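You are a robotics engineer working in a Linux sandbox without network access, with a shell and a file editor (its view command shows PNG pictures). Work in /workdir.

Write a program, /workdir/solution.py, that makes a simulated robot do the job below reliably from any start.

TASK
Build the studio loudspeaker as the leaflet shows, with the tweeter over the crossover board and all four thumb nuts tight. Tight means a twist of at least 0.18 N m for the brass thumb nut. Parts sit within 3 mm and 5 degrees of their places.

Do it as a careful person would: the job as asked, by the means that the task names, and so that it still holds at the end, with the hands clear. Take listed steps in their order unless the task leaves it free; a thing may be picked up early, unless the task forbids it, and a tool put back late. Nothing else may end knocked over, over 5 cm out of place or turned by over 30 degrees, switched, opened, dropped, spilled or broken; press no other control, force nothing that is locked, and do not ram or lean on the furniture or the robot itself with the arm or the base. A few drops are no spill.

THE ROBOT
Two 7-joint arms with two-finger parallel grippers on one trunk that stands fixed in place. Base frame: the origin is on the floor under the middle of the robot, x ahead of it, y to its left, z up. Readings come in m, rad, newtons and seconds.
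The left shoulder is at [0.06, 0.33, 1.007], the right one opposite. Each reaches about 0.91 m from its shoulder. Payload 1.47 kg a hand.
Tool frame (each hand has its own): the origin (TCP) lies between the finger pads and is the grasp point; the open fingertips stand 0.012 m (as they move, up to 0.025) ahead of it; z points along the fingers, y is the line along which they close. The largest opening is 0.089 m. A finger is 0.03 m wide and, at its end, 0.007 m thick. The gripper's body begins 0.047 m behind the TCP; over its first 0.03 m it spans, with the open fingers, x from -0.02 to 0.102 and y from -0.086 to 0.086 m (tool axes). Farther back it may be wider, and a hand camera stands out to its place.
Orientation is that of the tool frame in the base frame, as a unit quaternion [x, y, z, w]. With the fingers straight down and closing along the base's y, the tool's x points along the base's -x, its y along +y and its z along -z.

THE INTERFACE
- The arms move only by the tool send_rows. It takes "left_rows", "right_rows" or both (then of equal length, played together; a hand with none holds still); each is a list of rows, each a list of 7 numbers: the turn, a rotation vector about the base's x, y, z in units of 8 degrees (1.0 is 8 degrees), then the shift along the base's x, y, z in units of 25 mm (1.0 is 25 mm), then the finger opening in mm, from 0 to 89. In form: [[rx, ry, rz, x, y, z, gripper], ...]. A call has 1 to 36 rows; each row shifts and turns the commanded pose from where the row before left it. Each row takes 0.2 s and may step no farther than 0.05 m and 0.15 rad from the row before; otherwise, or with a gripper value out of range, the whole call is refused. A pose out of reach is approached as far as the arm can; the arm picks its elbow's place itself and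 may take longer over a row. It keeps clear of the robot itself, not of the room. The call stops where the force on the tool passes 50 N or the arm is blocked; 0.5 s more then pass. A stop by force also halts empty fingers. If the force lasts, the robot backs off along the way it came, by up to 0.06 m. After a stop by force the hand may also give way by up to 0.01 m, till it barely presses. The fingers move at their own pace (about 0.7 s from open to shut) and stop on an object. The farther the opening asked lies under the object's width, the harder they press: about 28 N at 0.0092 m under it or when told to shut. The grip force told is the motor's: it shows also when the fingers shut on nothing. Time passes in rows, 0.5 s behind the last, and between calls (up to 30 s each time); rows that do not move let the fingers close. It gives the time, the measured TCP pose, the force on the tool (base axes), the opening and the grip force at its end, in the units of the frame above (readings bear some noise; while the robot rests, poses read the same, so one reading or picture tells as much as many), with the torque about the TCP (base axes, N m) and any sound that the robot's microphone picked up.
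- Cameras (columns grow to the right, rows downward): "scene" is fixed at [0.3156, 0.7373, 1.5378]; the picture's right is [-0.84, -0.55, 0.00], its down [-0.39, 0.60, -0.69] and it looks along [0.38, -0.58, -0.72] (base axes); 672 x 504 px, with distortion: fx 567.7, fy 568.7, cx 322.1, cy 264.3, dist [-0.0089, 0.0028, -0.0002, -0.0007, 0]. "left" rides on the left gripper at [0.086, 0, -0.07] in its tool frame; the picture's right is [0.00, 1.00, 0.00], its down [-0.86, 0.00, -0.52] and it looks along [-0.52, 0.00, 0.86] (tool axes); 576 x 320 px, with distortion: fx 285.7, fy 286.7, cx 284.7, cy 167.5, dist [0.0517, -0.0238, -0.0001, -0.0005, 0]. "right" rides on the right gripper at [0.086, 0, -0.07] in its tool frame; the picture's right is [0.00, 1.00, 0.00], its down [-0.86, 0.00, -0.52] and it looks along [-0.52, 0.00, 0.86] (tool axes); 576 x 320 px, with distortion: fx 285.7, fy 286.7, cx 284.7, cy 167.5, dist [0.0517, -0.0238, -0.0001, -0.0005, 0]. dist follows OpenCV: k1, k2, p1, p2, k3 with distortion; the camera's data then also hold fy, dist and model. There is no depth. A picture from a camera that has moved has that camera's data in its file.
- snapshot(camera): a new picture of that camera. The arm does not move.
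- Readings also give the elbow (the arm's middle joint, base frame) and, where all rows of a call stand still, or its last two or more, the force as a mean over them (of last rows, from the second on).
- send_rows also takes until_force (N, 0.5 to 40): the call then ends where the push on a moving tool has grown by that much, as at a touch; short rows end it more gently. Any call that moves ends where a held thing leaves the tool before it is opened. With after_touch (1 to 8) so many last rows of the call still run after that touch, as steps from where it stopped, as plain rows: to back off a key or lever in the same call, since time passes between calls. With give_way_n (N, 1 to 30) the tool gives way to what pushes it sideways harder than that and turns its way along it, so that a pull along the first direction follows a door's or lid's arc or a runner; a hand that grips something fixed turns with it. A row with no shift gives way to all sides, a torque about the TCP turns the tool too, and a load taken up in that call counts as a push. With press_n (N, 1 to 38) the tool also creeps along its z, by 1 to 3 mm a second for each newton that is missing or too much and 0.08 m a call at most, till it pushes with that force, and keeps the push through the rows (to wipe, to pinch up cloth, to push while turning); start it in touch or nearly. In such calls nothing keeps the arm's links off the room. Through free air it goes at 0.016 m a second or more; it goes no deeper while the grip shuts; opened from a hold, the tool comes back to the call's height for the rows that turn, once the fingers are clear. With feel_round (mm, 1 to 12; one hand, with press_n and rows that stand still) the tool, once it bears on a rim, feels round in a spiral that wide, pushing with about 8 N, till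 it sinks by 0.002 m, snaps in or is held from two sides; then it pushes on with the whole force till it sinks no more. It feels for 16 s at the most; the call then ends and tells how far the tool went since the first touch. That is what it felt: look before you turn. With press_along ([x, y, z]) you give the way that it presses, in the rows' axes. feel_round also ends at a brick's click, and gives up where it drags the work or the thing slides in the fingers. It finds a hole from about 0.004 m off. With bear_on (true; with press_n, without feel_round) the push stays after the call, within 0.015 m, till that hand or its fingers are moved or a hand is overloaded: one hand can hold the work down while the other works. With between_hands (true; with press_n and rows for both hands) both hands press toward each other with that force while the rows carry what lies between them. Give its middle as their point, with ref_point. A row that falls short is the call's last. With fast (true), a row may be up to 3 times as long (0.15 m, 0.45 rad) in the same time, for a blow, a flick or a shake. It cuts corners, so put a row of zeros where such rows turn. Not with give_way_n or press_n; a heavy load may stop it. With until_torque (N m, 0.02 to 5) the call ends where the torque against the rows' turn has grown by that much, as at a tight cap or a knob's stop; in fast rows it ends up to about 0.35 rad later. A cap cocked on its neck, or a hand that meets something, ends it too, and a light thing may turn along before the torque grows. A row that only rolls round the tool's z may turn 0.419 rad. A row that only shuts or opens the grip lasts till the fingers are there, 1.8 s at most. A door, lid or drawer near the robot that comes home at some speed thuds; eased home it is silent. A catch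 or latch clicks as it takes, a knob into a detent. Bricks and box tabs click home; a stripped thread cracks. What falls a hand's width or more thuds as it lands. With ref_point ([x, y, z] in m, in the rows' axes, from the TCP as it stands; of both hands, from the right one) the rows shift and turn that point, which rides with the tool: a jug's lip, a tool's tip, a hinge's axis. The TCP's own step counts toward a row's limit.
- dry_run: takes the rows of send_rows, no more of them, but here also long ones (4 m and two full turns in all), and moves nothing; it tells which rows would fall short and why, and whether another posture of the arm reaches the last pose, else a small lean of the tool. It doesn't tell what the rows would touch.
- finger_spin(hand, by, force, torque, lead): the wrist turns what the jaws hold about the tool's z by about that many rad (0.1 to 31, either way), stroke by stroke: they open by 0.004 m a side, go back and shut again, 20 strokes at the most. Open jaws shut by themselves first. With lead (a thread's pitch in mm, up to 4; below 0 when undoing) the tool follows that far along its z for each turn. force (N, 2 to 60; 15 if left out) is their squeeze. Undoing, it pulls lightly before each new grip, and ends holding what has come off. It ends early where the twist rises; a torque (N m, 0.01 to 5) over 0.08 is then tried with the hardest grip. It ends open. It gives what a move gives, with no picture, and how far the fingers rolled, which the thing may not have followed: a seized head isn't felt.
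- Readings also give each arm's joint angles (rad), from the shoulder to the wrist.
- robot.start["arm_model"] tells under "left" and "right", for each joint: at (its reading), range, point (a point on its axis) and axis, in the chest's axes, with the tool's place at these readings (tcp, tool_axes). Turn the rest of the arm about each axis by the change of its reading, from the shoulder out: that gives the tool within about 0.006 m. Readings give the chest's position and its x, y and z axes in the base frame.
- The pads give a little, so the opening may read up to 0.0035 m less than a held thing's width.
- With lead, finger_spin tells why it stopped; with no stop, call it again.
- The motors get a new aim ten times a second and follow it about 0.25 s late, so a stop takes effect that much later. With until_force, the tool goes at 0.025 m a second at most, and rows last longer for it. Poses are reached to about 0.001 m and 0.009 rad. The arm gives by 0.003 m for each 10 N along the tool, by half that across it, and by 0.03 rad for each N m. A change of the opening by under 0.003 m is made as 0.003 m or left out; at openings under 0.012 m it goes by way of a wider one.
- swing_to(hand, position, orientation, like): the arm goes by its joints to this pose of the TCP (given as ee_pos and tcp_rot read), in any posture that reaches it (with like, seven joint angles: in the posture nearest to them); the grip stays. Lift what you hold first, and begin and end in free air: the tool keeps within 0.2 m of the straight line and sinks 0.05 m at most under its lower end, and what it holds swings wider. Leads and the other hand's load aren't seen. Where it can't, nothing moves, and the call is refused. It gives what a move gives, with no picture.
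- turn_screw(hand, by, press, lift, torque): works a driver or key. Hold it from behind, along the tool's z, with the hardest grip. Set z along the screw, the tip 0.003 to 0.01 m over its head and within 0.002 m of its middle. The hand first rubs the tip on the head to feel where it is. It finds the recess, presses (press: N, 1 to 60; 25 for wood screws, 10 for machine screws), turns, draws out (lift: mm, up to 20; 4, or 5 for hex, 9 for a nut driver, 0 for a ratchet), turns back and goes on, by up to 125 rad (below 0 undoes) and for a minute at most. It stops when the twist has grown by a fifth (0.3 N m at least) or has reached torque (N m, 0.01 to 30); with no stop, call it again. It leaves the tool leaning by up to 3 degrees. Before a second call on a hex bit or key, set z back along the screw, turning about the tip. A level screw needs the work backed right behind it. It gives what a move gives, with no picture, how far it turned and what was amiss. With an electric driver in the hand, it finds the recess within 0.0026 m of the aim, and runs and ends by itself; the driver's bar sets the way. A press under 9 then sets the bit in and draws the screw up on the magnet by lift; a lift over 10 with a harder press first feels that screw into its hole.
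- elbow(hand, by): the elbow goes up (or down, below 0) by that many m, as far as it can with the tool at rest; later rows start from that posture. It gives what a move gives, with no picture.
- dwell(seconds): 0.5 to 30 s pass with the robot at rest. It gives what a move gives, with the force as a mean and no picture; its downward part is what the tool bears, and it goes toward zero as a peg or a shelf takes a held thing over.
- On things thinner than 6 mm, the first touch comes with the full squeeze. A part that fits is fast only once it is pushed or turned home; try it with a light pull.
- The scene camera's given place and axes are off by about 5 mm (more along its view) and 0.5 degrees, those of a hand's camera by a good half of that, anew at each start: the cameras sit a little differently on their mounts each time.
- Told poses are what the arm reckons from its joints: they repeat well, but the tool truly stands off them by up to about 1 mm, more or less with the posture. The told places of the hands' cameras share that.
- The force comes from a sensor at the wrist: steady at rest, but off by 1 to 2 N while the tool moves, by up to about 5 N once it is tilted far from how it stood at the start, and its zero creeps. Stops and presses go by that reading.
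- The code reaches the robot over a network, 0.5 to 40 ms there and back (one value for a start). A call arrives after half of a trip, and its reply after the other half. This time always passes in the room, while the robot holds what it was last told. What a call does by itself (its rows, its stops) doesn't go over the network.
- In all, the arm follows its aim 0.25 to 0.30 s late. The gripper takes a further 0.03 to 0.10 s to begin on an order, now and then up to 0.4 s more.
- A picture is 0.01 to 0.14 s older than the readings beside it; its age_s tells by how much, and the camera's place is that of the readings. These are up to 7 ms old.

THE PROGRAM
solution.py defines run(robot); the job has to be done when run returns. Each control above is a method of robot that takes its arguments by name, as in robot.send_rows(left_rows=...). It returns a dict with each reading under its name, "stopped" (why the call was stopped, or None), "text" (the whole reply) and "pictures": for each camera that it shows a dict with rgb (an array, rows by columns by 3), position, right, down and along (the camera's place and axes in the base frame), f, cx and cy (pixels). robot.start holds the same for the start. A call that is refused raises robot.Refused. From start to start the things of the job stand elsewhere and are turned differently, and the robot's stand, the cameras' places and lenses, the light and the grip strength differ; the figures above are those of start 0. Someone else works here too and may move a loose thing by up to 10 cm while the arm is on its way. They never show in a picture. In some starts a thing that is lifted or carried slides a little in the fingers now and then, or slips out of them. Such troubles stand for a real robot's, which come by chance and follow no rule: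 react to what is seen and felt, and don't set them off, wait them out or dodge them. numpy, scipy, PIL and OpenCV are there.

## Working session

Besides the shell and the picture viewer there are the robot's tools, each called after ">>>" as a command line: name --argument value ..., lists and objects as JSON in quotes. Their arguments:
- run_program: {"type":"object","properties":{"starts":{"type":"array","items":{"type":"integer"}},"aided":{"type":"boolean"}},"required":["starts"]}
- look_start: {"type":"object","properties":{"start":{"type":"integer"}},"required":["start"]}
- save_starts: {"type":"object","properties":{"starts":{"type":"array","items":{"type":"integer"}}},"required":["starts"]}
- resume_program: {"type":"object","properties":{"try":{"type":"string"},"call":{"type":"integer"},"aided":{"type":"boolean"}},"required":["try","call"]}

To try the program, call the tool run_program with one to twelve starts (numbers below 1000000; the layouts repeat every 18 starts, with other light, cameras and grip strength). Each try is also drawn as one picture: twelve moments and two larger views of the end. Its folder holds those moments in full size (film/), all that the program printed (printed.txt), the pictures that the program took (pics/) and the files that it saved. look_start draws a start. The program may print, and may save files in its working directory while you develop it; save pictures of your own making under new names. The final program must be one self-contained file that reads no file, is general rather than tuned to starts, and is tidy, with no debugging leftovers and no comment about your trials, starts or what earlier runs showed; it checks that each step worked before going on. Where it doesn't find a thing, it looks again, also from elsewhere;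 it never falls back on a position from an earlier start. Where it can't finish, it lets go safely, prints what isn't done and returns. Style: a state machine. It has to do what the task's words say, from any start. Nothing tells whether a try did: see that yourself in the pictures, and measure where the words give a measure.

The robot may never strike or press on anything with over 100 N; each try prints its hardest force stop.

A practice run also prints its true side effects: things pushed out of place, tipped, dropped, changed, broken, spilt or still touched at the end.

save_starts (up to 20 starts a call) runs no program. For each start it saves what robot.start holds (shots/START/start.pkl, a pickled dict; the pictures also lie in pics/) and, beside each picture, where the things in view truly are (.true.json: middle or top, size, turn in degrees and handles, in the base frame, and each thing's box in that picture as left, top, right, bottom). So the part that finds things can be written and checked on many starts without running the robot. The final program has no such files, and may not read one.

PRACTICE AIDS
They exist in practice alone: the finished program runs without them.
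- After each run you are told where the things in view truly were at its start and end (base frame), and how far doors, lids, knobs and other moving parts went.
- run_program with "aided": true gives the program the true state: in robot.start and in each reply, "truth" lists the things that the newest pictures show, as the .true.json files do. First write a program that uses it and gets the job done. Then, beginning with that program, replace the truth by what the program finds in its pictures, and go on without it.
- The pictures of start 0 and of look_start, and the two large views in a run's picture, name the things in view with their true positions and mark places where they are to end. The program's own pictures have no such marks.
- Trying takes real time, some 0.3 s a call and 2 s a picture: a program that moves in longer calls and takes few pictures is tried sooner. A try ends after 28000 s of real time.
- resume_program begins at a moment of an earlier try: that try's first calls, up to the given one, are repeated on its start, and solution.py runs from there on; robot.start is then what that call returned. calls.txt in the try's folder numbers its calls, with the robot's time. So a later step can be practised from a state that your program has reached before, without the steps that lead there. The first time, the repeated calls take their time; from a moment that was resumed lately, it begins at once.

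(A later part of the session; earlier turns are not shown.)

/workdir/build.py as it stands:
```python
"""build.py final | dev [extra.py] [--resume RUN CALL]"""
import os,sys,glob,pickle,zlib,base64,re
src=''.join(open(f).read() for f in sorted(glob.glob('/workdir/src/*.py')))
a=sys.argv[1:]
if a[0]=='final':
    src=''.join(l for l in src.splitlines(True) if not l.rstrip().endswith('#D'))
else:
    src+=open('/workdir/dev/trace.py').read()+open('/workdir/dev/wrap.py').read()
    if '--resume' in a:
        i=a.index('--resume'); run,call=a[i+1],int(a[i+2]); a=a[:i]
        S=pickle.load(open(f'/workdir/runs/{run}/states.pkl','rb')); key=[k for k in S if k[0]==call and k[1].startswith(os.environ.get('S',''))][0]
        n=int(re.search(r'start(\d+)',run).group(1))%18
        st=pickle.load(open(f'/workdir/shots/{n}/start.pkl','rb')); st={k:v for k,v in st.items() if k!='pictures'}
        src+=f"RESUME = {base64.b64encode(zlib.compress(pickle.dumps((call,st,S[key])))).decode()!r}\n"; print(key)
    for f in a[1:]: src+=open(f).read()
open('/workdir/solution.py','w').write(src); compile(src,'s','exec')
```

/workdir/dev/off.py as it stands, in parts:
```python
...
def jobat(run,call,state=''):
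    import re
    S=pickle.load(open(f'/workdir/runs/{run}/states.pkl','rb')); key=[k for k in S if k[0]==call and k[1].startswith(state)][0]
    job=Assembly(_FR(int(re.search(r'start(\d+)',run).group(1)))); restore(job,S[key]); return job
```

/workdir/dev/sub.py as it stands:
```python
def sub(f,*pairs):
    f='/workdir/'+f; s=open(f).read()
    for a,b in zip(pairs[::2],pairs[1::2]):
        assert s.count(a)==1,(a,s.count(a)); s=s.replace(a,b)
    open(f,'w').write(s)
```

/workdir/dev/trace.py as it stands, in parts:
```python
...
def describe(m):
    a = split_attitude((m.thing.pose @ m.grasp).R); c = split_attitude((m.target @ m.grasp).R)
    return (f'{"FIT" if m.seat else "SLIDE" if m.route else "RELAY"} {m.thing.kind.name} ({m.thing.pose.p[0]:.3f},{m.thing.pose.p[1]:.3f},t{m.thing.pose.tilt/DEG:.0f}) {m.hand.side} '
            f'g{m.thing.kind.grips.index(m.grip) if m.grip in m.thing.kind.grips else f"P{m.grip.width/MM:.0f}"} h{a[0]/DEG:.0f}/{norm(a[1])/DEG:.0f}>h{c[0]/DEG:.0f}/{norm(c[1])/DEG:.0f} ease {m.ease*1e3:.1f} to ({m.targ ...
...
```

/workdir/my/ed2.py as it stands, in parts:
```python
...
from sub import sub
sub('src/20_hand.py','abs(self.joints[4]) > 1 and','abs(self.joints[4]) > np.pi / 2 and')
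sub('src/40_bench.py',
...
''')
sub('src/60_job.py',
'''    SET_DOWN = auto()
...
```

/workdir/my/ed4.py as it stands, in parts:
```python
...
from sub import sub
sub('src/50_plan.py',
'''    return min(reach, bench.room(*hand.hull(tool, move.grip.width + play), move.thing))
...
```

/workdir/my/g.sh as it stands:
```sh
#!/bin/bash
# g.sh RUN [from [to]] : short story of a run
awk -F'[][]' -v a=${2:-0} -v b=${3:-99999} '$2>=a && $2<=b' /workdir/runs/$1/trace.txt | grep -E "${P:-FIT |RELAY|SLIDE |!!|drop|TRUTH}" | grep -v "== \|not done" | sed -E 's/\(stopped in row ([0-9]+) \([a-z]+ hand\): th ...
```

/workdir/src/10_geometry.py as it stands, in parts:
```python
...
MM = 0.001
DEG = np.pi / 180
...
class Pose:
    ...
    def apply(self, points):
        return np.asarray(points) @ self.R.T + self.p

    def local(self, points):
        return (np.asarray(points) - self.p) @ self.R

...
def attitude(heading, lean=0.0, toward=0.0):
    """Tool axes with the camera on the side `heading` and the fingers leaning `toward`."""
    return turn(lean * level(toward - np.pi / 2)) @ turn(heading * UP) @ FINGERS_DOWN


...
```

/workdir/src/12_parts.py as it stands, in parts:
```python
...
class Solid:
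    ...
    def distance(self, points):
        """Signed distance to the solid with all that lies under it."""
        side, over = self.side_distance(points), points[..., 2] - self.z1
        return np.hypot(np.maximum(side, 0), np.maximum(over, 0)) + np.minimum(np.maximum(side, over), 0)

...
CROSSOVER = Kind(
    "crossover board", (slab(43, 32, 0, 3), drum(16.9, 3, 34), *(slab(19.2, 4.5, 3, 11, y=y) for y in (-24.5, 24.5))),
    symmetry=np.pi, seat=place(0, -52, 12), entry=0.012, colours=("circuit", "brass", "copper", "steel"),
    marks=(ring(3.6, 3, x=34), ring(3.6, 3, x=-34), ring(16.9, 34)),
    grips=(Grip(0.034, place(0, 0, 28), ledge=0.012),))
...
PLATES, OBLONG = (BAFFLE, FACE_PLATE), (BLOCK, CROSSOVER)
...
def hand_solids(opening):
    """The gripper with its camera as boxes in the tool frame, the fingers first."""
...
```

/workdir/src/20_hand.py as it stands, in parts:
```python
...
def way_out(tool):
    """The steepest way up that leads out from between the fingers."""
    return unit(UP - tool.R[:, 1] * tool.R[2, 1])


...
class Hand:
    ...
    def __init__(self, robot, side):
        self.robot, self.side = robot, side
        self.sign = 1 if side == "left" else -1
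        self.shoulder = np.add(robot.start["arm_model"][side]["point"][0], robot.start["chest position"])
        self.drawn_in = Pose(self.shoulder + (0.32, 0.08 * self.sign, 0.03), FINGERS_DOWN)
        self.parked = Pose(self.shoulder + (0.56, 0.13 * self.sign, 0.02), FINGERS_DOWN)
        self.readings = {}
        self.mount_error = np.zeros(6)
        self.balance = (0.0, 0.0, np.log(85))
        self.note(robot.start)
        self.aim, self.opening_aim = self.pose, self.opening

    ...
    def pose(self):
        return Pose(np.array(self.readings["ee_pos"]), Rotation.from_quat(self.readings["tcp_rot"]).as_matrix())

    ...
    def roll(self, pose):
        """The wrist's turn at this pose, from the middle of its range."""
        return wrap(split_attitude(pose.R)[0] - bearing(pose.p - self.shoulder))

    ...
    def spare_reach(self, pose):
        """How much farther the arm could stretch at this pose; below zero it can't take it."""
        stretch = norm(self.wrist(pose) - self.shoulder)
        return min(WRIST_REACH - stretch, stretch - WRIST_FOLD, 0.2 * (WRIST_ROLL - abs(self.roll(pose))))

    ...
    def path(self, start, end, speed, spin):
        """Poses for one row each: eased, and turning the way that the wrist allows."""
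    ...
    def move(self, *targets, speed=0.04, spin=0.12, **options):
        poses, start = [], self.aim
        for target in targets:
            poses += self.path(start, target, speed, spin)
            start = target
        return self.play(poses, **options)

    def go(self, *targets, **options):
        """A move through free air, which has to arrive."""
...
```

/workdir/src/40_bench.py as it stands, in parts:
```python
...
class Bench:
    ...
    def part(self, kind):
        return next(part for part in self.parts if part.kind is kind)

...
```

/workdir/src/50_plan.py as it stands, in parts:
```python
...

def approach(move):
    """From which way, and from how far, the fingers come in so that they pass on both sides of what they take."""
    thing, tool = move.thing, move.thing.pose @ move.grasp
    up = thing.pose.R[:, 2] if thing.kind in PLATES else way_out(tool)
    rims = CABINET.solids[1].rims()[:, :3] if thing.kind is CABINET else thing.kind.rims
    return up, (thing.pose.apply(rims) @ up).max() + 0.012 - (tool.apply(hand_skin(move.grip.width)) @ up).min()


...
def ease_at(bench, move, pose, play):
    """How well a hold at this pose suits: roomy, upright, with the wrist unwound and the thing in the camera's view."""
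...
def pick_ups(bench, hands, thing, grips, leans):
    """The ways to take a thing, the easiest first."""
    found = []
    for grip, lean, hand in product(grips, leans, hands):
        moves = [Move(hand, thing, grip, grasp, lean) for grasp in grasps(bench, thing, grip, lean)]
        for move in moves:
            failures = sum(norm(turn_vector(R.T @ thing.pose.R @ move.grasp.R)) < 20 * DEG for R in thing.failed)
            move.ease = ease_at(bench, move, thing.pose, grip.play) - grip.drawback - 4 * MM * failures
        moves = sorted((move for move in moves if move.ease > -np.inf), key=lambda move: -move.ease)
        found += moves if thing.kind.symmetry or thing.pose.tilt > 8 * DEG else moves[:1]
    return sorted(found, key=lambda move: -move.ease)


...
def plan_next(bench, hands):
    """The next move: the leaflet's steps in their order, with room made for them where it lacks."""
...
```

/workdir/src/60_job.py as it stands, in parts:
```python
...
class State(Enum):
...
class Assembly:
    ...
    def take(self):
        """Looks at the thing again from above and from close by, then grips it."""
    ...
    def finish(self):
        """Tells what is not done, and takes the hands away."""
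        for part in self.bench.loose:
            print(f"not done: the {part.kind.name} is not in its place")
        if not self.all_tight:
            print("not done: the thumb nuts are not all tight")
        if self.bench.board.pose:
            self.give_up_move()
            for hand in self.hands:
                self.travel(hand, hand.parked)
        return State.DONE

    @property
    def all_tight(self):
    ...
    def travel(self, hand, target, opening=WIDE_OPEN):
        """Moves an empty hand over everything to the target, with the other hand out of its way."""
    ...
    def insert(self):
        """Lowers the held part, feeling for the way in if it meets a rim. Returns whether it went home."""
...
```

```bash
cd /workdir; P="." W=150 my/g.sh 038_start73 1130 1440 | grep -v "look again\|carry\|neighbour\|drop thumb\|load" | cut -c1-120
```

```text
[1139] found R 0.69 [0.5082 0.0778 0.7507] 0 ERR [ 0.2 -1.2 -1.3] t0
[1139] RELAY thumb nut (0.508,0.078,t0) right g0 h-180/8>h30/8 ease 6.6 to (0.518,-0.105,t0)
[1148] grip 0.0255 28.2 [-0.3 0.3 0.5] [ 1.31 0.42 -0.45] [0.616 0.635 0.171]
[1150] ~ send_rows TEST: the held thing left the tool | 
[1150] !! set_down: the held thing has slipped out
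[1163] found R 0.56 [0.5141 0.0358 0.7687] 180 ERR [ 1.1 -1.2 -1.3] t180
[1171] found R 0.65 [0.5139 0.0358 0.7681] 180 ERR [ 0.9 -1.2 -1.9] t180
[1171] RELAY thumb nut (0.514,0.036,t180) right g0 h0/58>h15/32 ease 0.7 to (0.527,-0.102,t90)
[1180] grip 0.0253 27.6 [-0.6 1.3 0.6] [-0.09 -0.32 0.13] [0.504 0.569 0.426]
[1182] ~ send_rows TEST: the held thing left the tool | 
[1182] !! set_down: the held thing has slipped out
[1195] found R 0.75 [0.5061 0.0428 0.7677] 180 ERR [ 1.1 -1.2 -2.3] t180
[1195] RELAY thumb nut (0.506,0.043,t180) right g0 h0/58>h15/32 ease 2.2 to (0.527,-0.102,t90)
[1204] grip 0.0253 27.9 [-1. 1.3 0.4] [-0.15 0.11 0.7 ] [0.457 0.588 0.508]
[1206] ~ send_rows TEST: the held thing left the tool | 
[1206] !! set_down: the held thing has slipped out
[1219] found R 0.69 [0.4909 0.0484 0.7681] 180 ERR [ 0.9 -1.6 -1.9] t180
[1219] RELAY thumb nut (0.491,0.048,t180) right g0 h15/58>h15/32 ease 2.4 to (0.527,-0.102,t90)
[1228] grip 0.026 27.9 [-0.7 0.8 -0.3] [ 0.2 0.14 -0.26] [-1.11 -1.35 1.9 ]
[1234] set down 0.0053 [-0.3 0.5 0.2]
[1239] RELAY thumb nut (0.527,-0.103,t90) left g0 h16/58>h-120/32 ease 0.7 to (0.518,-0.105,t0)
[1251] found R 0.65 [ 0.5276 -0.1024 0.7657] 90 ERR [-0.1 -0.6 1.7] t90
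[1251] RELAY thumb nut (0.528,-0.102,t90) left g0 h14/58>h-120/32 ease 0.7 to (0.518,-0.105,t0)
[1260] grip 0.026 27.7 [-2.6 0.6 3.4] [-0.8985 -0.2046 0.3477] [0.92 0.756 0.154]
[1261] ~ send_rows TEST: the held thing left the tool | 
[1261] !! take: the held thing has slipped out
[1264] SLID ERR [ 1.9 0.8 -4.3] t90
[1266] set down -0.0002 [-1.2 0.5 -0.8]
[1271] RELAY thumb nut (0.528,-0.102,t90) left g0 h14/58>h-120/32 ease 0.7 to (0.518,-0.105,t0)
[1279] grip 0.026 27.6 [-0.7 0.1 0.5] [ 0.15 -0.51 0.23] [0.923 0.742 0.141]
[1280] ~ send_rows TEST: the held thing left the tool | 
[1280] !! take: the held thing has slipped out
[1283] SLID ERR [ 1.4 0.3 -3.8] t90
[1285] set down 0.0001 [-0.6 0.3 -0.4]
[1299] found R 0.64 [ 0.5266 -0.102 0.7659] 90 ERR [-0.1 -1. 1.9] t90
[1299] RELAY thumb nut (0.527,-0.102,t90) left g0 h13/58>h-120/32 ease 0.8 to (0.518,-0.105,t0)
[1309] grip 0.026 27.8 [-1.5 0.8 2.9] [-0.5228 -0.7415 0.5208] [0.904 0.742 0.166]
[1310] ~ send_rows TEST: the held thing left the tool | 
[1310] !! take: the held thing has slipped out
[1315] set down 0.0056 [-0.7 0.2 -0.3]
[1320] RELAY thumb nut (0.529,-0.103,t90) left g0 h15/58>h-120/32 ease 0.7 to (0.518,-0.105,t0)
[1328] grip 0.0255 27.8 [-1.1 -0.8 2.1] [-0.75 -1.42 0.51] [0.911 0.744 0.159]
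[1329] ~ send_rows TEST: the held thing left the tool | 
[1329] !! take: the held thing has slipped out
[1332] SLID ERR [ 2.1 -0.1 -4.1] t90
[1334] set down -0.0002 [-1. 0.3 -1. ]
[1339] RELAY thumb nut (0.527,-0.103,t90) left g0 h11/58>h-120/32 ease 0.8 to (0.518,-0.105,t0)
[1347] grip 0.026 28.2 [-1.1 -0.6 2.1] [-0.08 -0.94 0.54] [0.916 0.738 0.15 ]
[1348] ~ send_rows TEST: the held thing left the tool | 
[1348] !! take: the held thing has slipped out
[1353] set down 0.0092 [-0.8 0.6 -0.1]
[1358] RELAY thumb nut (0.528,-0.104,t90) left g0 h11/58>h-120/32 ease 0.8 to (0.518,-0.105,t0)
[1368] grip 0.026 28.1 [-1.4 0.8 1.9] [-0.5038 -0.4035 0.5816] [0.922 0.738 0.145]
[1370] ~ send_rows TEST: the held thing left the tool | 
[1370] !! set_down: the held thing has slipped out
[1383] found L 0.73 [ 0.5275 -0.082 0.7648] 90 ERR [-0.4 -0.6 0.8] t90
[1383] RELAY thumb nut (0.528,-0.082,t90) left g0 h-9/58>h-120/32 ease 1.1 to (0.518,-0.105,t0)
[1395] found L 0.74 [ 0.5276 -0.082 0.7648] 90 ERR [-0.3 -0.8 0.8] t90
[1395] RELAY thumb nut (0.528,-0.082,t90) left g0 h-8/58>h-120/32 ease 1.1 to (0.518,-0.105,t0)
[1404] grip 0.0264 28.2 [-1.1 -0.5 1.5] [ 0.1 -0.36 0.11] [0.2 0.69 0.71]
[1406] ~ send_rows TEST: the held thing left the tool | 
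[1406] !! set_down: the held thing has slipped out
[1419] found R 0.68 [ 0.5281 -0.0858 0.7662] 90 ERR [-0.9 -0.1 2.2] t90
[1419] RELAY thumb nut (0.528,-0.086,t90) left g0 h-39/0>h-45/0 ease 12.9 to (0.525,-0.111,t90)
[1428] grip 0.026 27.9 [-0.1 -0.1 -0.6] [ 0.3472 -0.1561 -0.8906] [0.26 0.82 0.61]
[1429] ~ send_rows TEST: the held thing left the tool | 
[1429] !! take: the held thing has slipped out
[1432] SLID ERR [ 0. 0.3 -2. ] t90
[1434] set down 0.0002 [-0.5 -0.1 -0.9]
[1439] NUDGE thumb nut [ 0.5209 -0.0806 0.7658] [0.07 0. 0. ]
```

```bash
cd /workdir; cat src/10_geometry.py; cat my/t32.py
```

```text
from dataclasses import dataclass, replace
from enum import Enum, auto
from functools import cached_property, lru_cache
from itertools import product

import cv2
import numpy as np
from scipy.spatial.transform import Rotation

MM = 0.001
DEG = np.pi / 180
UP = np.array([0.0, 0.0, 1.0])


class Trouble(Exception):
    """A step did not work out; the state machine decides what follows."""


def first(options):
    return next(filter(None, options), None)


# ------------------------------------------------------------------ geometry

def turn(vector):
    return Rotation.from_rotvec(vector).as_matrix()


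def turn_vector(matrix):
    return Rotation.from_matrix(matrix).as_rotvec()


def wrap(angle, period=2 * np.pi):
    return (angle + period / 2) % period - period / 2


def bearing(vector):
    return np.arctan2(vector[1], vector[0])


def level(angle):
    return np.array([np.cos(angle), np.sin(angle), 0.0])


def norm(vector):
    return np.linalg.norm(vector, axis=-1)


def unit(vector):
    return vector / max(norm(vector), 1e-9)


@dataclass(frozen=True, eq=False)
class Pose:
    p: np.ndarray
    R: np.ndarray

    @staticmethod
    def flat(x, y, z, yaw=0.0):
        return Pose(np.array([x, y, z], float), turn(yaw * UP))

    def __matmul__(self, other):
        R = self.R @ other.R
        return Pose(self.p + self.R @ other.p, 1.5 * R - 0.5 * R @ R.T @ R)    # rounding errors must not pile up

    def inverse(self):
        return Pose(-self.R.T @ self.p, self.R.T)

    def apply(self, points):
        return np.asarray(points) @ self.R.T + self.p

    def local(self, points):
        return (np.asarray(points) - self.p) @ self.R

    def shifted(self, shift):
        return Pose(self.p + shift, self.R)

    def raised(self, height):
        return self.shifted(height * UP)

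    def at_height(self, z):
        return self.raised(z - self.p[2])

    def nudged(self, change):
        """Shifted and turned about its own origin, both in the parent's axes."""
        return Pose(self.p + change[:3], turn(change[3:]) @ self.R)

    @property
    def yaw(self):
        return bearing(self.R[:, 0])

    @property
    def tilt(self):
        return np.arccos(np.clip(self.R[2, 2], -1, 1))


UPRIGHT = Pose.flat(0, 0, 0)
FINGERS_DOWN = np.diag([1.0, -1.0, -1.0])


def attitude(heading, lean=0.0, toward=0.0):
    """Tool axes with the camera on the side `heading` and the fingers leaning `toward`."""
    return turn(lean * level(toward - np.pi / 2)) @ turn(heading * UP) @ FINGERS_DOWN


def split_attitude(R):
    """The heading and the lean (as a turn vector) that make up these tool axes."""
    axis = np.cross(-UP, R[:, 2])
    lean = unit(axis) * np.arctan2(norm(axis), -R[2, 2])
    return bearing((turn(-lean) @ R)[:, 0]), lean
exec(open('/workdir/dev/off.py').read())
job=jobat(sys.argv[1],int(sys.argv[2]),'CHOOSE'); t0=time.time()
m=plan_next(job.bench,job.hands); say(m and describe(m),time.time()-t0)
```

```bash
cd /workdir; cp -r src my/src_ctx9a; cat > my/ed5.py <<'E'
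import sys; sys.path.insert(0,'/workdir/dev')
from sub import sub
sub('src/50_plan.py',
'''def approach(move):
    """From which way, and from how far, the fingers come in so that they pass on both sides of what they take."""
    thing, tool = move.thing, move.thing.pose @ move.grasp
    up = thing.pose.R[:, 2] if thing.kind in PLATES else way_out(tool)
''','''def overhangs(thing, tool, opening):
    """Whether a tilted part is itself in the way of fingers that come down to this pose."""
    swept = tool.local(thing.pose.apply(thing.kind.rims) - np.arange(0, 0.08, 4 * MM)[:, None, None] * way_out(tool))
    return thing.pose.tilt > 45 * DEG and any(
        (solid.distance(swept)[swept[..., 2] > solid.z0] < 0).any() for solid in hand_solids(opening)[:6])


def approach(move):
    """From which way, and from how far, the fingers come in so that they pass on both sides of what they take."""
    thing, tool = move.thing, move.thing.pose @ move.grasp
    if overhangs(thing, tool, move.grip.width + move.grip.play):
        return -tool.R[:, 2], 0.075
    up = thing.pose.R[:, 2] if thing.kind in PLATES else way_out(tool)
''',
'''            move.ease = ease_at(bench, move, thing.pose, grip.play) - grip.drawback - 4 * MM * failures
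''','''            handicap = 4 * MM * failures if failures < 3 else np.inf
            move.ease = ease_at(bench, move, thing.pose, grip.play) - grip.drawback - handicap
''')
sub('src/20_hand.py',
'''        self.readings = {}
''','''        self.looking_on = Pose(self.shoulder + (0.5, 0.04 * self.sign, 0.04),
                               attitude(90 * DEG * self.sign, 20 * DEG, -90 * DEG * self.sign))
        self.readings = {}
''')
sub('src/60_job.py',
'''                self.travel(hand, hand.parked)
        return State.DONE''','''                self.travel(hand, hand.parked)
            for hand in self.hands:
                hand.go(hand.looking_on)
        return State.DONE''')
E
python3 my/ed5.py; cat > my/t42.py <<'E'
exec(open('/workdir/dev/off.py').read())
job=jobat('038_start70',260,'CHOOSE')
m=plan_next(job.bench,job.hands); say(m and describe(m)); say(approach(m))
for h in job.hands: say(h.spare_reach(h.looking_on), h.roll(h.looking_on)/DEG)
E
OMP_NUM_THREADS=1 timeout 200 python3 my/t42.py
```

```text
RELAY crossover board (0.561,0.254,t119) left g0 h96/32>h-30/42 ease 1.4 to (0.557,0.224,t45)
(array([ 0.0571, -0.5268,  0.848 ]), 0.075)
0.11937068926567163 85.43564717346261
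0.11932400602262316 -85.41286560968034
```

```bash
cd /workdir; cat > my/ed5.py <<'E'
import sys; sys.path.insert(0,'/workdir/dev')
from sub import sub
sub('src/50_plan.py',
'''    if overhangs(thing, tool, move.grip.width + move.grip.play):
        return -tool.R[:, 2], 0.075
    up = thing.pose.R[:, 2] if thing.kind in PLATES else way_out(tool)
''','''    if thing.kind in PLATES:
        up = thing.pose.R[:, 2]
    else:
        up = -tool.R[:, 2] if overhangs(thing, tool, move.grip.width + move.grip.play) else way_out(tool)
''')
E
python3 my/ed5.py; OMP_NUM_THREADS=1 timeout 200 python3 my/t42.py; cat dev/x_short.py; cat > my/e.py <<'E'
def STOP(job): return job.bench.part(CROSSOVER).seat and job.state is State.CHOOSE
E
S=CHOOSE python3 build.py dev my/e.py --resume 038_start70 260; grep -n "^260\|^ *26[0-9]\b" runs/038_start70/calls.txt | head -3; head -3 runs/038_start70/calls.txt
```

```text
RELAY crossover board (0.561,0.254,t119) left g0 h96/32>h-30/42 ease 1.4 to (0.557,0.224,t45)
(array([ 0.0571, -0.5268,  0.848 ]), np.float64(0.04754340059819817))
0.11937068926567163 85.43564717346261
0.11932400602262316 -85.41286560968034
def STOP(job): return job.state in (State.TIGHTEN,)
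Assembly.run_down = lambda self: ([setattr(p, 'gap', 0.0) for p in self.bench.parts], State.CHOOSE)[1]
(260, 'CHOOSE')
260:260 571.0 s snapshot
261:261 580.6 s send_rows
262:262 580.6 s snapshot
1 3.5 s swing_to
2 7.0 s send_rows
3 7.0 s snapshot
```

>>> resume_program --try "038_start70" --call 260 --aided true

```text
start 70: the program ran to its end; ended at 687 s after 61 calls; force stops 0; side effects: spk nut3 on the floor; picture: runs/039_start70/film.png
truly, at the start (base frame, m): crossover board middle [0.521, 0.215, 0.769], turned 65.0 degrees; damping block middle [0.583, -0.408, 0.767], turned 96.0 degrees; baffle board middle [0.735, 0.295, 0.774], turned -90.0 degrees; woofer middle [0.531, 0.454, 0.784], turned 172.0 degrees; tweeter middle [0.594, -0.297, 0.769], turned 127.0 degrees; bass port tube middle [0.6, 0.116, 0.78], turned -144.0 degrees; loudspeaker face plate middle [0.735, -0.255, 0.772], turned -90.0 degrees; brass thumb nut middle [0.576, -0.103, 0.761], turned 12.0 degrees; brass thumb nut middle [0.481, -0.13, 0.761], turned -79.0 degrees; brass thumb nut middle [0.825, -0.073, 0.761], turned -67.0 degrees; brass thumb nut middle [0.502, 0.027, 0.761], turned -171.0 degrees; loudspeaker kit board middle [0.655, 0.02, 0.754], turned -90.0 degrees; loudspeaker cabinet middle [0.717, 0.02, 0.814], turned -90.0 degrees
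truly, at the end (base frame, m): crossover board middle [0.636, -0.055, 0.781], turned -90.0 degrees; damping block middle [0.636, 0.042, 0.779], turned 90.0 degrees; baffle board middle [0.735, 0.295, 0.774], turned -90.0 degrees; woofer middle [0.531, 0.454, 0.784], turned 172.0 degrees; tweeter middle [0.594, -0.297, 0.769], turned 127.0 degrees; bass port tube middle [0.517, -0.22, 0.78], turned -159.0 degrees; loudspeaker face plate middle [0.735, -0.255, 0.772], turned -90.0 degrees; brass thumb nut middle [0.608, -0.205, 0.761], turned -128.0 degrees; brass thumb nut middle [0.481, -0.13, 0.761], turned -79.0 degrees; brass thumb nut middle [0.502, -0.041, 0.761], turned -41.0 degrees; loudspeaker cabinet middle [0.636, -0.002, 0.814], turned -90.0 degrees; loudspeaker kit board middle [0.655, 0.02, 0.754], turned -90.0 degrees; cassette pack middle [0.725, -0.75, 0.775], turned -87.0 degrees; effects pedal box middle [0.637, -0.77, 0.764], turned -94.0 degrees; address label middle [0.87, -0.71, 0.815], turned -90.0 degrees; loudspeaker leaflet middle [1.002, 0.099, 0.873], turned -96.0 degrees
calls 321 pics 15 cpu 13
```

```bash
cd /workdir; python3 build.py dev
```

```text
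(no output)
```

>>> run_program --starts '[75,76,77,78,79,80,81,82,83,84,85,86]'

```text
start 75: the program ran to its end; ended at 2005 s after 685 calls; force stops 0; side effects: none; picture: runs/040_start75/film.png
truly, at the start (base frame, m): crossover board middle [0.504, 0.233, 0.769], turned 174.0 degrees; damping block middle [0.535, -0.027, 0.767], turned 79.0 degrees; baffle board middle [0.735, 0.295, 0.774], turned -90.0 degrees; woofer middle [0.564, 0.439, 0.784], turned 75.0 degrees; tweeter middle [0.578, -0.363, 0.769], turned 87.0 degrees; bass port tube middle [0.521, 0.142, 0.78], turned -154.0 degrees; loudspeaker face plate middle [0.735, -0.255, 0.772], turned -90.0 degrees; brass thumb nut middle [0.604, 0.261, 0.761], turned 152.0 degrees; brass thumb nut middle [0.564, 0.047, 0.761], turned 37.0 degrees; brass thumb nut middle [0.618, -0.11, 0.761], turned 3.0 degrees; brass thumb nut middle [0.589, 0.155, 0.761], turned -115.0 degrees; loudspeaker kit board middle [0.655, 0.02, 0.754], turned -90.0 degrees; loudspeaker cabinet middle [0.717, 0.02, 0.814], turned -90.0 degrees
truly, at the end (base frame, m): baffle board middle [0.635, -0.003, 0.844], turned -90.0 degrees; woofer middle [0.635, 0.035, 0.842], turned 33.0 degrees; tweeter middle [0.659, -0.058, 0.847], turned 115.0 degrees; bass port tube middle [0.603, -0.059, 0.836], turned -166.0 degrees; loudspeaker face plate middle [0.635, -0.002, 0.857], turned -90.0 degrees; brass thumb nut middle [0.69, 0.094, 0.87], turned 25.0 degrees; brass thumb nut middle [0.691, -0.098, 0.87], turned -56.0 degrees; brass thumb nut middle [0.578, 0.094, 0.87], turned 1.0 degrees; brass thumb nut middle [0.579, -0.098, 0.87], turned 150.0 degrees
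calls 685 pics 148 cpu 112

start 76: the program ran to its end; ended at 1899 s after 655 calls; force stops 0; side effects: none; picture: runs/040_start76/film.png
truly, at the start (base frame, m): crossover board middle [0.563, 0.22, 0.769], turned -90.0 degrees; damping block middle [0.547, -0.141, 0.767], turned 9.0 degrees; baffle board middle [0.735, 0.295, 0.774], turned -90.0 degrees; woofer middle [0.516, 0.428, 0.784], turned 126.0 degrees; tweeter middle [0.619, -0.349, 0.769], turned -3.0 degrees; bass port tube middle [0.57, 0.054, 0.78], turned 23.0 degrees; loudspeaker face plate middle [0.735, -0.255, 0.772], turned -90.0 degrees; brass thumb nut middle [0.622, -0.145, 0.761], turned 142.0 degrees; brass thumb nut middle [0.512, -0.265, 0.761], turned -118.0 degrees; brass thumb nut middle [0.487, 0.073, 0.761], turned 65.0 degrees; brass thumb nut middle [0.487, 0.172, 0.761], turned 132.0 degrees; loudspeaker kit board middle [0.655, 0.02, 0.754], turned -90.0 degrees; loudspeaker cabinet middle [0.717, 0.02, 0.814], turned -90.0 degrees
truly, at the end (base frame, m): baffle board middle [0.637, -0.001, 0.844], turned -90.0 degrees; woofer middle [0.637, 0.036, 0.842], turned 83.0 degrees; tweeter middle [0.66, -0.056, 0.847], turned 33.0 degrees; bass port tube middle [0.605, -0.057, 0.836], turned 39.0 degrees; loudspeaker face plate middle [0.637, -0.001, 0.857], turned -90.0 degrees; brass thumb nut middle [0.581, 0.095, 0.87], turned 134.0 degrees; brass thumb nut middle [0.58, -0.097, 0.87], turned -104.0 degrees; brass thumb nut middle [0.692, -0.098, 0.87], turned -9.0 degrees; brass thumb nut middle [0.693, 0.094, 0.87], turned 22.0 degrees
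[199] fit: the held thing has slipped out
[341] fit: the held thing has slipped out
calls 655 pics 147 cpu 96

start 77: the program ran to its end; ended at 1910 s after 660 calls; force stops 0; side effects: none; picture: runs/040_start77/film.png
truly, at the start (base frame, m): crossover board middle [0.534, 0.279, 0.769], turned -180.0 degrees; damping block middle [0.533, -0.393, 0.767], turned 45.0 degrees; baffle board middle [0.735, 0.295, 0.774], turned -90.0 degrees; woofer middle [0.523, 0.434, 0.784], turned -134.0 degrees; tweeter middle [0.612, -0.285, 0.769], turned -95.0 degrees; bass port tube middle [0.486, -0.029, 0.78], turned 21.0 degrees; loudspeaker face plate middle [0.735, -0.255, 0.772], turned -90.0 degrees; brass thumb nut middle [0.546, 0.078, 0.761], turned -123.0 degrees; brass thumb nut middle [0.617, -0.084, 0.761], turned 25.0 degrees; brass thumb nut middle [0.563, -0.064, 0.761], turned 83.0 degrees; brass thumb nut middle [0.488, -0.099, 0.761], turned -50.0 degrees; loudspeaker kit board middle [0.655, 0.02, 0.754], turned -90.0 degrees; loudspeaker cabinet middle [0.717, 0.02, 0.814], turned -90.0 degrees
truly, at the end (base frame, m): baffle board middle [0.634, 0.0, 0.844], turned -90.0 degrees; woofer middle [0.635, 0.037, 0.842], turned -179.0 degrees; tweeter middle [0.658, -0.056, 0.847], turned -65.0 degrees; bass port tube middle [0.602, -0.057, 0.836], turned 21.0 degrees; loudspeaker face plate middle [0.634, -0.001, 0.857], turned -90.0 degrees; brass thumb nut middle [0.578, 0.095, 0.87], turned 172.0 degrees; brass thumb nut middle [0.69, -0.097, 0.87], turned 1.0 degrees; brass thumb nut middle [0.578, -0.097, 0.87], turned 9.0 degrees; brass thumb nut middle [0.69, 0.095, 0.87], turned -124.0 degrees
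calls 660 pics 148 cpu 115

start 78: the program ran to its end; ended at 2025 s after 717 calls; force stops 0; side effects: none; picture: runs/040_start78/film.png
truly, at the start (base frame, m): crossover board middle [0.572, 0.241, 0.769], turned -40.0 degrees; damping block middle [0.603, -0.339, 0.767], turned -23.0 degrees; baffle board middle [0.735, 0.295, 0.774], turned -90.0 degrees; woofer middle [0.544, 0.448, 0.784], turned 119.0 degrees; tweeter middle [0.498, -0.348, 0.769], turned 123.0 degrees; bass port tube middle [0.52, 0.135, 0.78], turned -10.0 degrees; loudspeaker face plate middle [0.735, -0.255, 0.772], turned -90.0 degrees; brass thumb nut middle [0.867, 0.048, 0.749], turned -158.0 degrees; brass thumb nut middle [0.523, -0.125, 0.761], turned -99.0 degrees; brass thumb nut middle [0.489, -0.036, 0.761], turned -159.0 degrees; brass thumb nut middle [0.483, -0.249, 0.761], turned 132.0 degrees; loudspeaker kit board middle [0.655, 0.02, 0.754], turned -90.0 degrees; loudspeaker cabinet middle [0.717, 0.02, 0.814], turned -90.0 degrees
truly, at the end (base frame, m): baffle board middle [0.637, -0.009, 0.844], turned -91.0 degrees; woofer middle [0.637, 0.028, 0.842], turned 73.0 degrees; tweeter middle [0.66, -0.066, 0.847], turned 152.0 degrees; bass port tube middle [0.603, -0.065, 0.836], turned -41.0 degrees; loudspeaker face plate middle [0.636, -0.008, 0.857], turned -90.0 degrees; brass thumb nut middle [0.58, -0.104, 0.87], turned -121.0 degrees; brass thumb nut middle [0.581, 0.088, 0.87], turned 24.0 degrees; brass thumb nut middle [0.693, 0.087, 0.87], turned 116.0 degrees; brass thumb nut middle [0.692, -0.105, 0.87], turned 92.0 degrees
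calls 717 pics 161 cpu 106

start 79: the program ran to its end; ended at 1840 s after 642 calls; force stops 0; side effects: none; picture: runs/040_start79/film.png
truly, at the start (base frame, m): crossover board middle [0.563, 0.27, 0.769], turned -90.0 degrees; damping block middle [0.527, -0.097, 0.767], turned -116.0 degrees; baffle board middle [0.735, 0.345, 0.774], turned -90.0 degrees; woofer middle [0.565, 0.41, 0.784], turned -90.0 degrees; tweeter middle [0.612, -0.201, 0.769], turned 147.0 degrees; bass port tube middle [0.828, 0.185, 0.78], turned -175.0 degrees; loudspeaker face plate middle [0.735, -0.205, 0.772], turned -90.0 degrees; brass thumb nut middle [0.58, 0.033, 0.761], turned -46.0 degrees; brass thumb nut middle [0.482, -0.237, 0.761], turned -70.0 degrees; brass thumb nut middle [0.485, -0.188, 0.761], turned 123.0 degrees; brass thumb nut middle [0.508, 0.039, 0.761], turned 95.0 degrees
truly, at the end (base frame, m): baffle board middle [0.637, 0.05, 0.844], turned -90.0 degrees; woofer middle [0.637, 0.088, 0.842], turned -135.0 degrees; tweeter middle [0.66, -0.006, 0.847], turned 161.0 degrees; bass port tube middle [0.604, -0.006, 0.836], turned 169.0 degrees; loudspeaker face plate middle [0.637, 0.05, 0.857], turned -90.0 degrees; brass thumb nut middle [0.58, -0.046, 0.87], turned -148.0 degrees; brass thumb nut middle [0.692, -0.046, 0.87], turned -85.0 degrees; brass thumb nut middle [0.693, 0.146, 0.87], turned 62.0 degrees; brass thumb nut middle [0.581, 0.146, 0.87], turned -157.0 degrees; loudspeaker cabinet middle [0.636, 0.05, 0.814], turned -90.0 degrees; loudspeaker kit board middle [0.655, 0.07, 0.754], turned -90.0 degrees
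[395] fit: the held thing has slipped out
calls 642 pics 140 cpu 92

start 80: the program ran to its end; ended at 2208 s after 806 calls; force stops 0; side effects: none; picture: runs/040_start80/film.png
truly, at the start (base frame, m): crossover board middle [0.509, 0.29, 0.769], turned 169.0 degrees; damping block middle [0.53, -0.246, 0.767], turned 157.0 degrees; baffle board middle [0.735, 0.345, 0.774], turned -90.0 degrees; woofer middle [0.565, 0.41, 0.784], turned -90.0 degrees; tweeter middle [0.522, -0.051, 0.769], turned 77.0 degrees; bass port tube middle [0.59, 0.043, 0.78], turned 78.0 degrees; loudspeaker face plate middle [0.735, -0.205, 0.772], turned -90.0 degrees; brass thumb nut middle [0.502, 0.143, 0.761], turned -25.0 degrees; brass thumb nut middle [0.615, -0.196, 0.761], turned 64.0 degrees; brass thumb nut middle [0.844, 0.045, 0.752], turned 86.0 degrees; brass thumb nut middle [0.526, 0.015, 0.761], turned 162.0 degrees; loudspeaker kit board middle [0.655, 0.07, 0.754], turned -90.0 degrees; loudspeaker cabinet middle [0.717, 0.07, 0.814], turned -90.0 degrees
truly, at the end (base frame, m): baffle board middle [0.628, 0.033, 0.844], turned -90.0 degrees; woofer middle [0.628, 0.072, 0.842], turned -132.0 degrees; tweeter middle [0.651, -0.022, 0.847], turned 89.0 degrees; bass port tube middle [0.596, -0.023, 0.836], turned 124.0 degrees; loudspeaker face plate middle [0.628, 0.034, 0.857], turned -90.0 degrees; brass thumb nut middle [0.572, -0.062, 0.87], turned -129.0 degrees; brass thumb nut middle [0.684, -0.062, 0.87], turned 49.0 degrees; brass thumb nut middle [0.684, 0.13, 0.87], turned -116.0 degrees; brass thumb nut middle [0.572, 0.13, 0.87], turned 139.0 degrees; loudspeaker cabinet middle [0.628, 0.034, 0.814], turned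 -90.0 degrees; loudspeaker kit board middle [0.655, 0.07, 0.754], turned -90.0 degrees
[549] take: the held thing has slipped out
[574] fit: the held thing has slipped out
calls 806 pics 178 cpu 131

start 81: the program ran to its end; ended at 1749 s after 625 calls; force stops 0; side effects: none; picture: runs/040_start81/film.png
truly, at the start (base frame, m): crossover board middle [0.55, 0.186, 0.769], turned 57.0 degrees; damping block middle [0.536, -0.21, 0.767], turned -149.0 degrees; baffle board middle [0.735, 0.245, 0.774], turned -90.0 degrees; woofer middle [0.571, 0.4, 0.784], turned 121.0 degrees; tweeter middle [0.52, -0.368, 0.769], turned 81.0 degrees; bass port tube middle [0.509, -0.048, 0.78], turned 145.0 degrees; loudspeaker face plate middle [0.735, -0.305, 0.772], turned -90.0 degrees; brass thumb nut middle [0.506, 0.012, 0.761], turned -139.0 degrees; brass thumb nut middle [0.592, -0.301, 0.761], turned -39.0 degrees; brass thumb nut middle [0.516, 0.282, 0.761], turned -111.0 degrees; brass thumb nut middle [0.6, 0.01, 0.761], turned 33.0 degrees
truly, at the end (base frame, m): baffle board middle [0.627, -0.056, 0.844], turned -90.0 degrees; woofer middle [0.628, -0.018, 0.842], turned 77.0 degrees; tweeter middle [0.651, -0.111, 0.847], turned 97.0 degrees; bass port tube middle [0.595, -0.111, 0.836], turned 145.0 degrees; loudspeaker face plate middle [0.628, -0.056, 0.857], turned -90.0 degrees; brass thumb nut middle [0.572, -0.152, 0.87], turned 71.0 degrees; brass thumb nut middle [0.684, -0.152, 0.87], turned -72.0 degrees; brass thumb nut middle [0.684, 0.04, 0.87], turned 77.0 degrees; brass thumb nut middle [0.572, 0.04, 0.87], turned 33.0 degrees; loudspeaker cabinet middle [0.628, -0.056, 0.814], turned -90.0 degrees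; blue patch lead middle [0.805, 0.589, 0.743]
calls 625 pics 136 cpu 100

start 82: the program ran to its end; ended at 1862 s after 665 calls; force stops 0; side effects: none; picture: runs/040_start82/film.png
truly, at the start (base frame, m): crossover board middle [0.546, 0.111, 0.769], turned 76.0 degrees; damping block middle [0.614, -0.362, 0.767], turned -176.0 degrees; baffle board middle [0.735, 0.195, 0.774], turned -90.0 degrees; woofer middle [0.589, 0.333, 0.784], turned 83.0 degrees; tweeter middle [0.522, -0.354, 0.769], turned -6.0 degrees; bass port tube middle [0.488, 0.3, 0.78], turned 61.0 degrees; loudspeaker face plate middle [0.735, -0.355, 0.772], turned -90.0 degrees; brass thumb nut middle [0.56, -0.217, 0.761], turned -163.0 degrees; brass thumb nut middle [0.527, -0.085, 0.761], turned -62.0 degrees; brass thumb nut middle [0.549, -0.136, 0.761], turned 165.0 degrees; brass thumb nut middle [0.826, -0.102, 0.761], turned -108.0 degrees
truly, at the end (base frame, m): baffle board middle [0.604, -0.122, 0.844], turned -90.0 degrees; woofer middle [0.604, -0.084, 0.842], turned 52.0 degrees; tweeter middle [0.627, -0.177, 0.847], turned 9.0 degrees; bass port tube middle [0.571, -0.178, 0.836], turned 16.0 degrees; loudspeaker face plate middle [0.604, -0.122, 0.857], turned -90.0 degrees; brass thumb nut middle [0.66, -0.026, 0.87], turned 148.0 degrees; brass thumb nut middle [0.548, -0.026, 0.87], turned -112.0 degrees; brass thumb nut middle [0.66, -0.218, 0.87], turned 54.0 degrees; brass thumb nut middle [0.548, -0.218, 0.87], turned 161.0 degrees; loudspeaker cabinet middle [0.604, -0.122, 0.814], turned -90.0 degrees; blue patch lead middle [0.805, 0.539, 0.743]; loudspeaker kit board middle [0.655, -0.08, 0.754], turned -90.0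 degrees
calls 665 pics 148 cpu 103

start 83: the program ran to its end; ended at 1883 s after 653 calls; force stops 0; side effects: none; picture: runs/040_start83/film.png
truly, at the start (base frame, m): crossover board middle [0.578, 0.242, 0.769], turned 60.0 degrees; damping block middle [0.525, -0.198, 0.767], turned -136.0 degrees; baffle board middle [0.735, 0.295, 0.774], turned -90.0 degrees; woofer middle [0.57, 0.429, 0.784], turned -124.0 degrees; tweeter middle [0.609, -0.348, 0.769], turned -90.0 degrees; bass port tube middle [0.599, 0.107, 0.78], turned -105.0 degrees; loudspeaker face plate middle [0.735, -0.255, 0.772], turned -90.0 degrees; brass thumb nut middle [0.509, 0.154, 0.761], turned 64.0 degrees; brass thumb nut middle [0.509, 0.09, 0.761], turned -53.0 degrees; brass thumb nut middle [0.595, -0.113, 0.761], turned -84.0 degrees; brass thumb nut middle [0.559, -0.009, 0.761], turned 85.0 degrees; loudspeaker kit board middle [0.655, 0.02, 0.754], turned -90.0 degrees; loudspeaker cabinet middle [0.717, 0.02, 0.814], turned -90.0 degrees
truly, at the end (base frame, m): baffle board middle [0.637, 0.005, 0.844], turned -91.0 degrees; woofer middle [0.638, 0.043, 0.842], turned -169.0 degrees; tweeter middle [0.659, -0.051, 0.847], turned -60.0 degrees; bass port tube middle [0.604, -0.05, 0.836], turned -120.0 degrees; loudspeaker face plate middle [0.637, 0.005, 0.857], turned -91.0 degrees; brass thumb nut middle [0.693, 0.101, 0.87], turned -54.0 degrees; brass thumb nut middle [0.581, -0.091, 0.87], turned 173.0 degrees; brass thumb nut middle [0.693, -0.091, 0.87], turned -73.0 degrees; brass thumb nut middle [0.581, 0.101, 0.87], turned 74.0 degrees
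calls 653 pics 148 cpu 104

start 84: the program ran to its end; ended at 1889 s after 643 calls; force stops 0; side effects: none; picture: runs/040_start84/film.png
truly, at the start (base frame, m): crossover board middle [0.537, 0.238, 0.769], turned 92.0 degrees; damping block middle [0.531, -0.197, 0.767], turned -58.0 degrees; baffle board middle [0.735, 0.295, 0.774], turned -90.0 degrees; woofer middle [0.578, 0.459, 0.784], turned 86.0 degrees; tweeter middle [0.583, -0.331, 0.769], turned 57.0 degrees; bass port tube middle [0.606, 0.033, 0.78], turned -10.0 degrees; loudspeaker face plate middle [0.735, -0.255, 0.772], turned -90.0 degrees; brass thumb nut middle [0.493, 0.07, 0.761], turned -17.0 degrees; brass thumb nut middle [0.487, -0.093, 0.761], turned -6.0 degrees; brass thumb nut middle [0.598, -0.047, 0.761], turned -148.0 degrees; brass thumb nut middle [0.564, -0.108, 0.761], turned 159.0 degrees; loudspeaker kit board middle [0.655, 0.02, 0.754], turned -90.0 degrees; loudspeaker cabinet middle [0.717, 0.02, 0.814], turned -90.0 degrees
truly, at the end (base frame, m): baffle board middle [0.635, 0.006, 0.844], turned -90.0 degrees; woofer middle [0.636, 0.044, 0.842], turned 42.0 degrees; tweeter middle [0.659, -0.05, 0.847], turned 87.0 degrees; bass port tube middle [0.602, -0.051, 0.836], turned 9.0 degrees; loudspeaker face plate middle [0.636, 0.006, 0.857], turned -90.0 degrees; brass thumb nut middle [0.579, 0.101, 0.87], turned -65.0 degrees; brass thumb nut middle [0.691, 0.102, 0.87], turned -85.0 degrees; brass thumb nut middle [0.58, -0.091, 0.87], turned 92.0 degrees; brass thumb nut middle [0.692, -0.09, 0.87], turned 70.0 degrees
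calls 643 pics 140 cpu 99

start 85: the program ran to its end; ended at 504 s after 213 calls; force stops 0; side effects: spk pad on the floor; picture: runs/040_start85/film.png
truly, at the start (base frame, m): crossover board middle [0.593, 0.307, 0.769], turned 79.0 degrees; damping block middle [0.535, -0.133, 0.767], turned 45.0 degrees; baffle board middle [0.735, 0.395, 0.774], turned -90.0 degrees; woofer middle [0.565, 0.46, 0.784], turned -90.0 degrees; tweeter middle [0.605, -0.29, 0.769], turned -160.0 degrees; bass port tube middle [0.542, 0.058, 0.78], turned -118.0 degrees; loudspeaker face plate middle [0.735, -0.155, 0.772], turned -90.0 degrees; brass thumb nut middle [0.592, 0.126, 0.761], turned -106.0 degrees; brass thumb nut middle [0.481, 0.26, 0.761], turned -156.0 degrees; brass thumb nut middle [0.626, -0.14, 0.761], turned 53.0 degrees; brass thumb nut middle [0.516, 0.204, 0.761], turned -38.0 degrees; loudspeaker kit board middle [0.655, 0.12, 0.754], turned -90.0 degrees; loudspeaker cabinet middle [0.717, 0.12, 0.814], turned -90.0 degrees
truly, at the end (base frame, m): crossover board middle [0.593, 0.307, 0.769], turned 79.0 degrees; damping block middle [0.33, 0.113, 0.015], turned -79.0 degrees; baffle board middle [0.735, 0.395, 0.774], turned -90.0 degrees; woofer middle [0.565, 0.46, 0.784], turned -90.0 degrees; tweeter middle [0.605, -0.29, 0.769], turned -160.0 degrees; bass port tube middle [0.518, -0.254, 0.78], turned -150.0 degrees; loudspeaker face plate middle [0.735, -0.155, 0.772], turned -90.0 degrees; brass thumb nut middle [0.585, -0.047, 0.761], turned -114.0 degrees; brass thumb nut middle [0.481, 0.26, 0.761], turned -156.0 degrees; brass thumb nut middle [0.626, -0.14, 0.761], turned 53.0 degrees; brass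 thumb nut middle [0.502, 0.315, 0.761], turned -23.0 degrees; loudspeaker cabinet middle [0.599, 0.105, 0.814], turned -90.0 degrees; loudspeaker kit board middle [0.655, 0.12, 0.754], turned -90.0 degrees; effects pedal box middle [0.637, -0.67, 0.764], turned -94.0 degrees; cassette pack middle [0.725, -0.65, 0.775], turned -87.0 degrees
[62] set_down: the held thing has slipped out
[84] set_down: the held thing has slipped out
[141] fit: the held thing has slipped out
[206] not done: the damping block is not in its place
calls 213 pics 63 cpu 157

start 86: the program ran to its end; ended at 1025 s after 513 calls; force stops 0; side effects: spk port is still touched; picture: runs/040_start86/film.png
truly, at the start (base frame, m): crossover board middle [0.563, 0.17, 0.769], turned -90.0 degrees; damping block middle [0.581, -0.254, 0.767], turned 58.0 degrees; baffle board middle [0.735, 0.245, 0.774], turned -90.0 degrees; woofer middle [0.565, 0.31, 0.784], turned -90.0 degrees; tweeter middle [0.6, -0.402, 0.769], turned 19.0 degrees; bass port tube middle [0.517, 0.103, 0.78], turned 93.0 degrees; loudspeaker face plate middle [0.735, -0.305, 0.772], turned -90.0 degrees; brass thumb nut middle [0.636, 0.171, 0.761], turned 87.0 degrees; brass thumb nut middle [0.515, -0.079, 0.761], turned -22.0 degrees; brass thumb nut middle [0.531, -0.139, 0.761], turned 125.0 degrees; brass thumb nut middle [0.61, 0.09, 0.761], turned 69.0 degrees; loudspeaker kit board middle [0.655, -0.03, 0.754], turned -90.0 degrees
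truly, at the end (base frame, m): crossover board middle [0.614, -0.11, 0.781], turned -90.0 degrees; baffle board middle [0.615, -0.059, 0.844], turned -90.0 degrees; woofer middle [0.616, -0.02, 0.842], turned -160.0 degrees; tweeter middle [0.638, -0.115, 0.847], turned 33.0 degrees; bass port tube middle [0.57, -0.113, 0.878], turned 72.0 degrees; loudspeaker face plate middle [0.735, -0.305, 0.772], turned -90.0 degrees; brass thumb nut middle [0.636, 0.171, 0.761], turned 87.0 degrees; brass thumb nut middle [0.517, -0.332, 0.761], turned 110.0 degrees; brass thumb nut middle [0.518, -0.452, 0.761], turned -66.0 degrees; loudspeaker cabinet middle [0.614, -0.058, 0.814], turned -90.0 degrees; loudspeaker kit board middle [0.655, -0.03, 0.754], turned -90.0 degrees; loudspeaker leaflet middle [0.969, -0.016, 0.873], turned -85.0 degrees
[211] fit: the held thing has slipped out
[334] fit: the bass port tube does not go into its place
[384] fit: the bass port tube does not go into its place
[446] fit: the bass port tube does not go into its place
calls 513 pics 113 cpu 108
```

```bash
cd /workdir; P="." W=170 my/g.sh 040_start85 100 160 | cut -c1-170
```

```text
[102] look again 0.79 0.76 110 [ 0.02 0.12 -0.05] 0
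[106] grip 0.0259 28.4 [-0.1 -0.5 0.5] [ 0.618 0.126 -1.0238] [ 0.382 0.318 -0.113]
[107] carry 13 20 20 24
[109] load 0.85 39 [-0.05 -0.05 0.02] [0. 0.02 0. ]
[109] load 0.98 40 [-1.01 -0.06 1.15] [0.01 0.81 0. ]
[111] set down 0.0045 [0.1 0.1 0.3]
[116] look again 0.75 0.75 55 [ 0.3613 -0.4042 -0.0559] 0
[116] SLIDE cabinet (0.717,0.120,t0) left g0 h-90/0>h-90/0 ease 12.2 to (0.595,0.104,t0)
[118] look again 0.69 0.69 629 [ 0.3568 -0.1865 -1.0448] -0.16
[121] look again 0.66 0.59 1008 [ 0.09 0.13 -0.24] 0.03
[125] grip 0.012 27.8 [-2.5 0.4 0.8] [-0.7912 0.0154 -0.6527] [0.335 0.677 0.007]
[126] slid None [5.5 0.5 0. ]
[131] look again 0.68 0.68 551 [ 0.6909 -0.2234 -0.5573] -0.26
[131] FIT damping block (0.534,-0.133,t0) left g0 h-45/0>h-0/0 ease 13.5 to (0.600,0.149,t0)
[133] look again 0.86 0.86 142 [ 1.83 -0.19 -0.05] 0.03
[136] look again 0.82 0.78 282 [ 0.18 0.11 -0.1 ] 0.19
[139] grip 0.0559 27.7 [-0.4 -0.5 1. ] [ 0.52 -0.07 1.41] [0.737 0.866 0.056]
[140] carry 12 43 97 133 133 133 133 133 133 142
[141] ~ send_rows stopped in row 12 (left hand): the held thing left the tool; the commanded pose is now the measured one | 
[141] !! fit: the held thing has slipped out
[151] drop damping block [0.5083 0.0244 0.7671] [145, 147, 149, 151] []
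[151] found F 0.58 [ 0.3291 -0.0433 0.8069] 36
[159] drop damping block [ 0.3203 -0.0432 0.7551] [153, 155, 157, 159] []
[159] found F 0.16 [ 0.21 -0.13 0.77] 48
```

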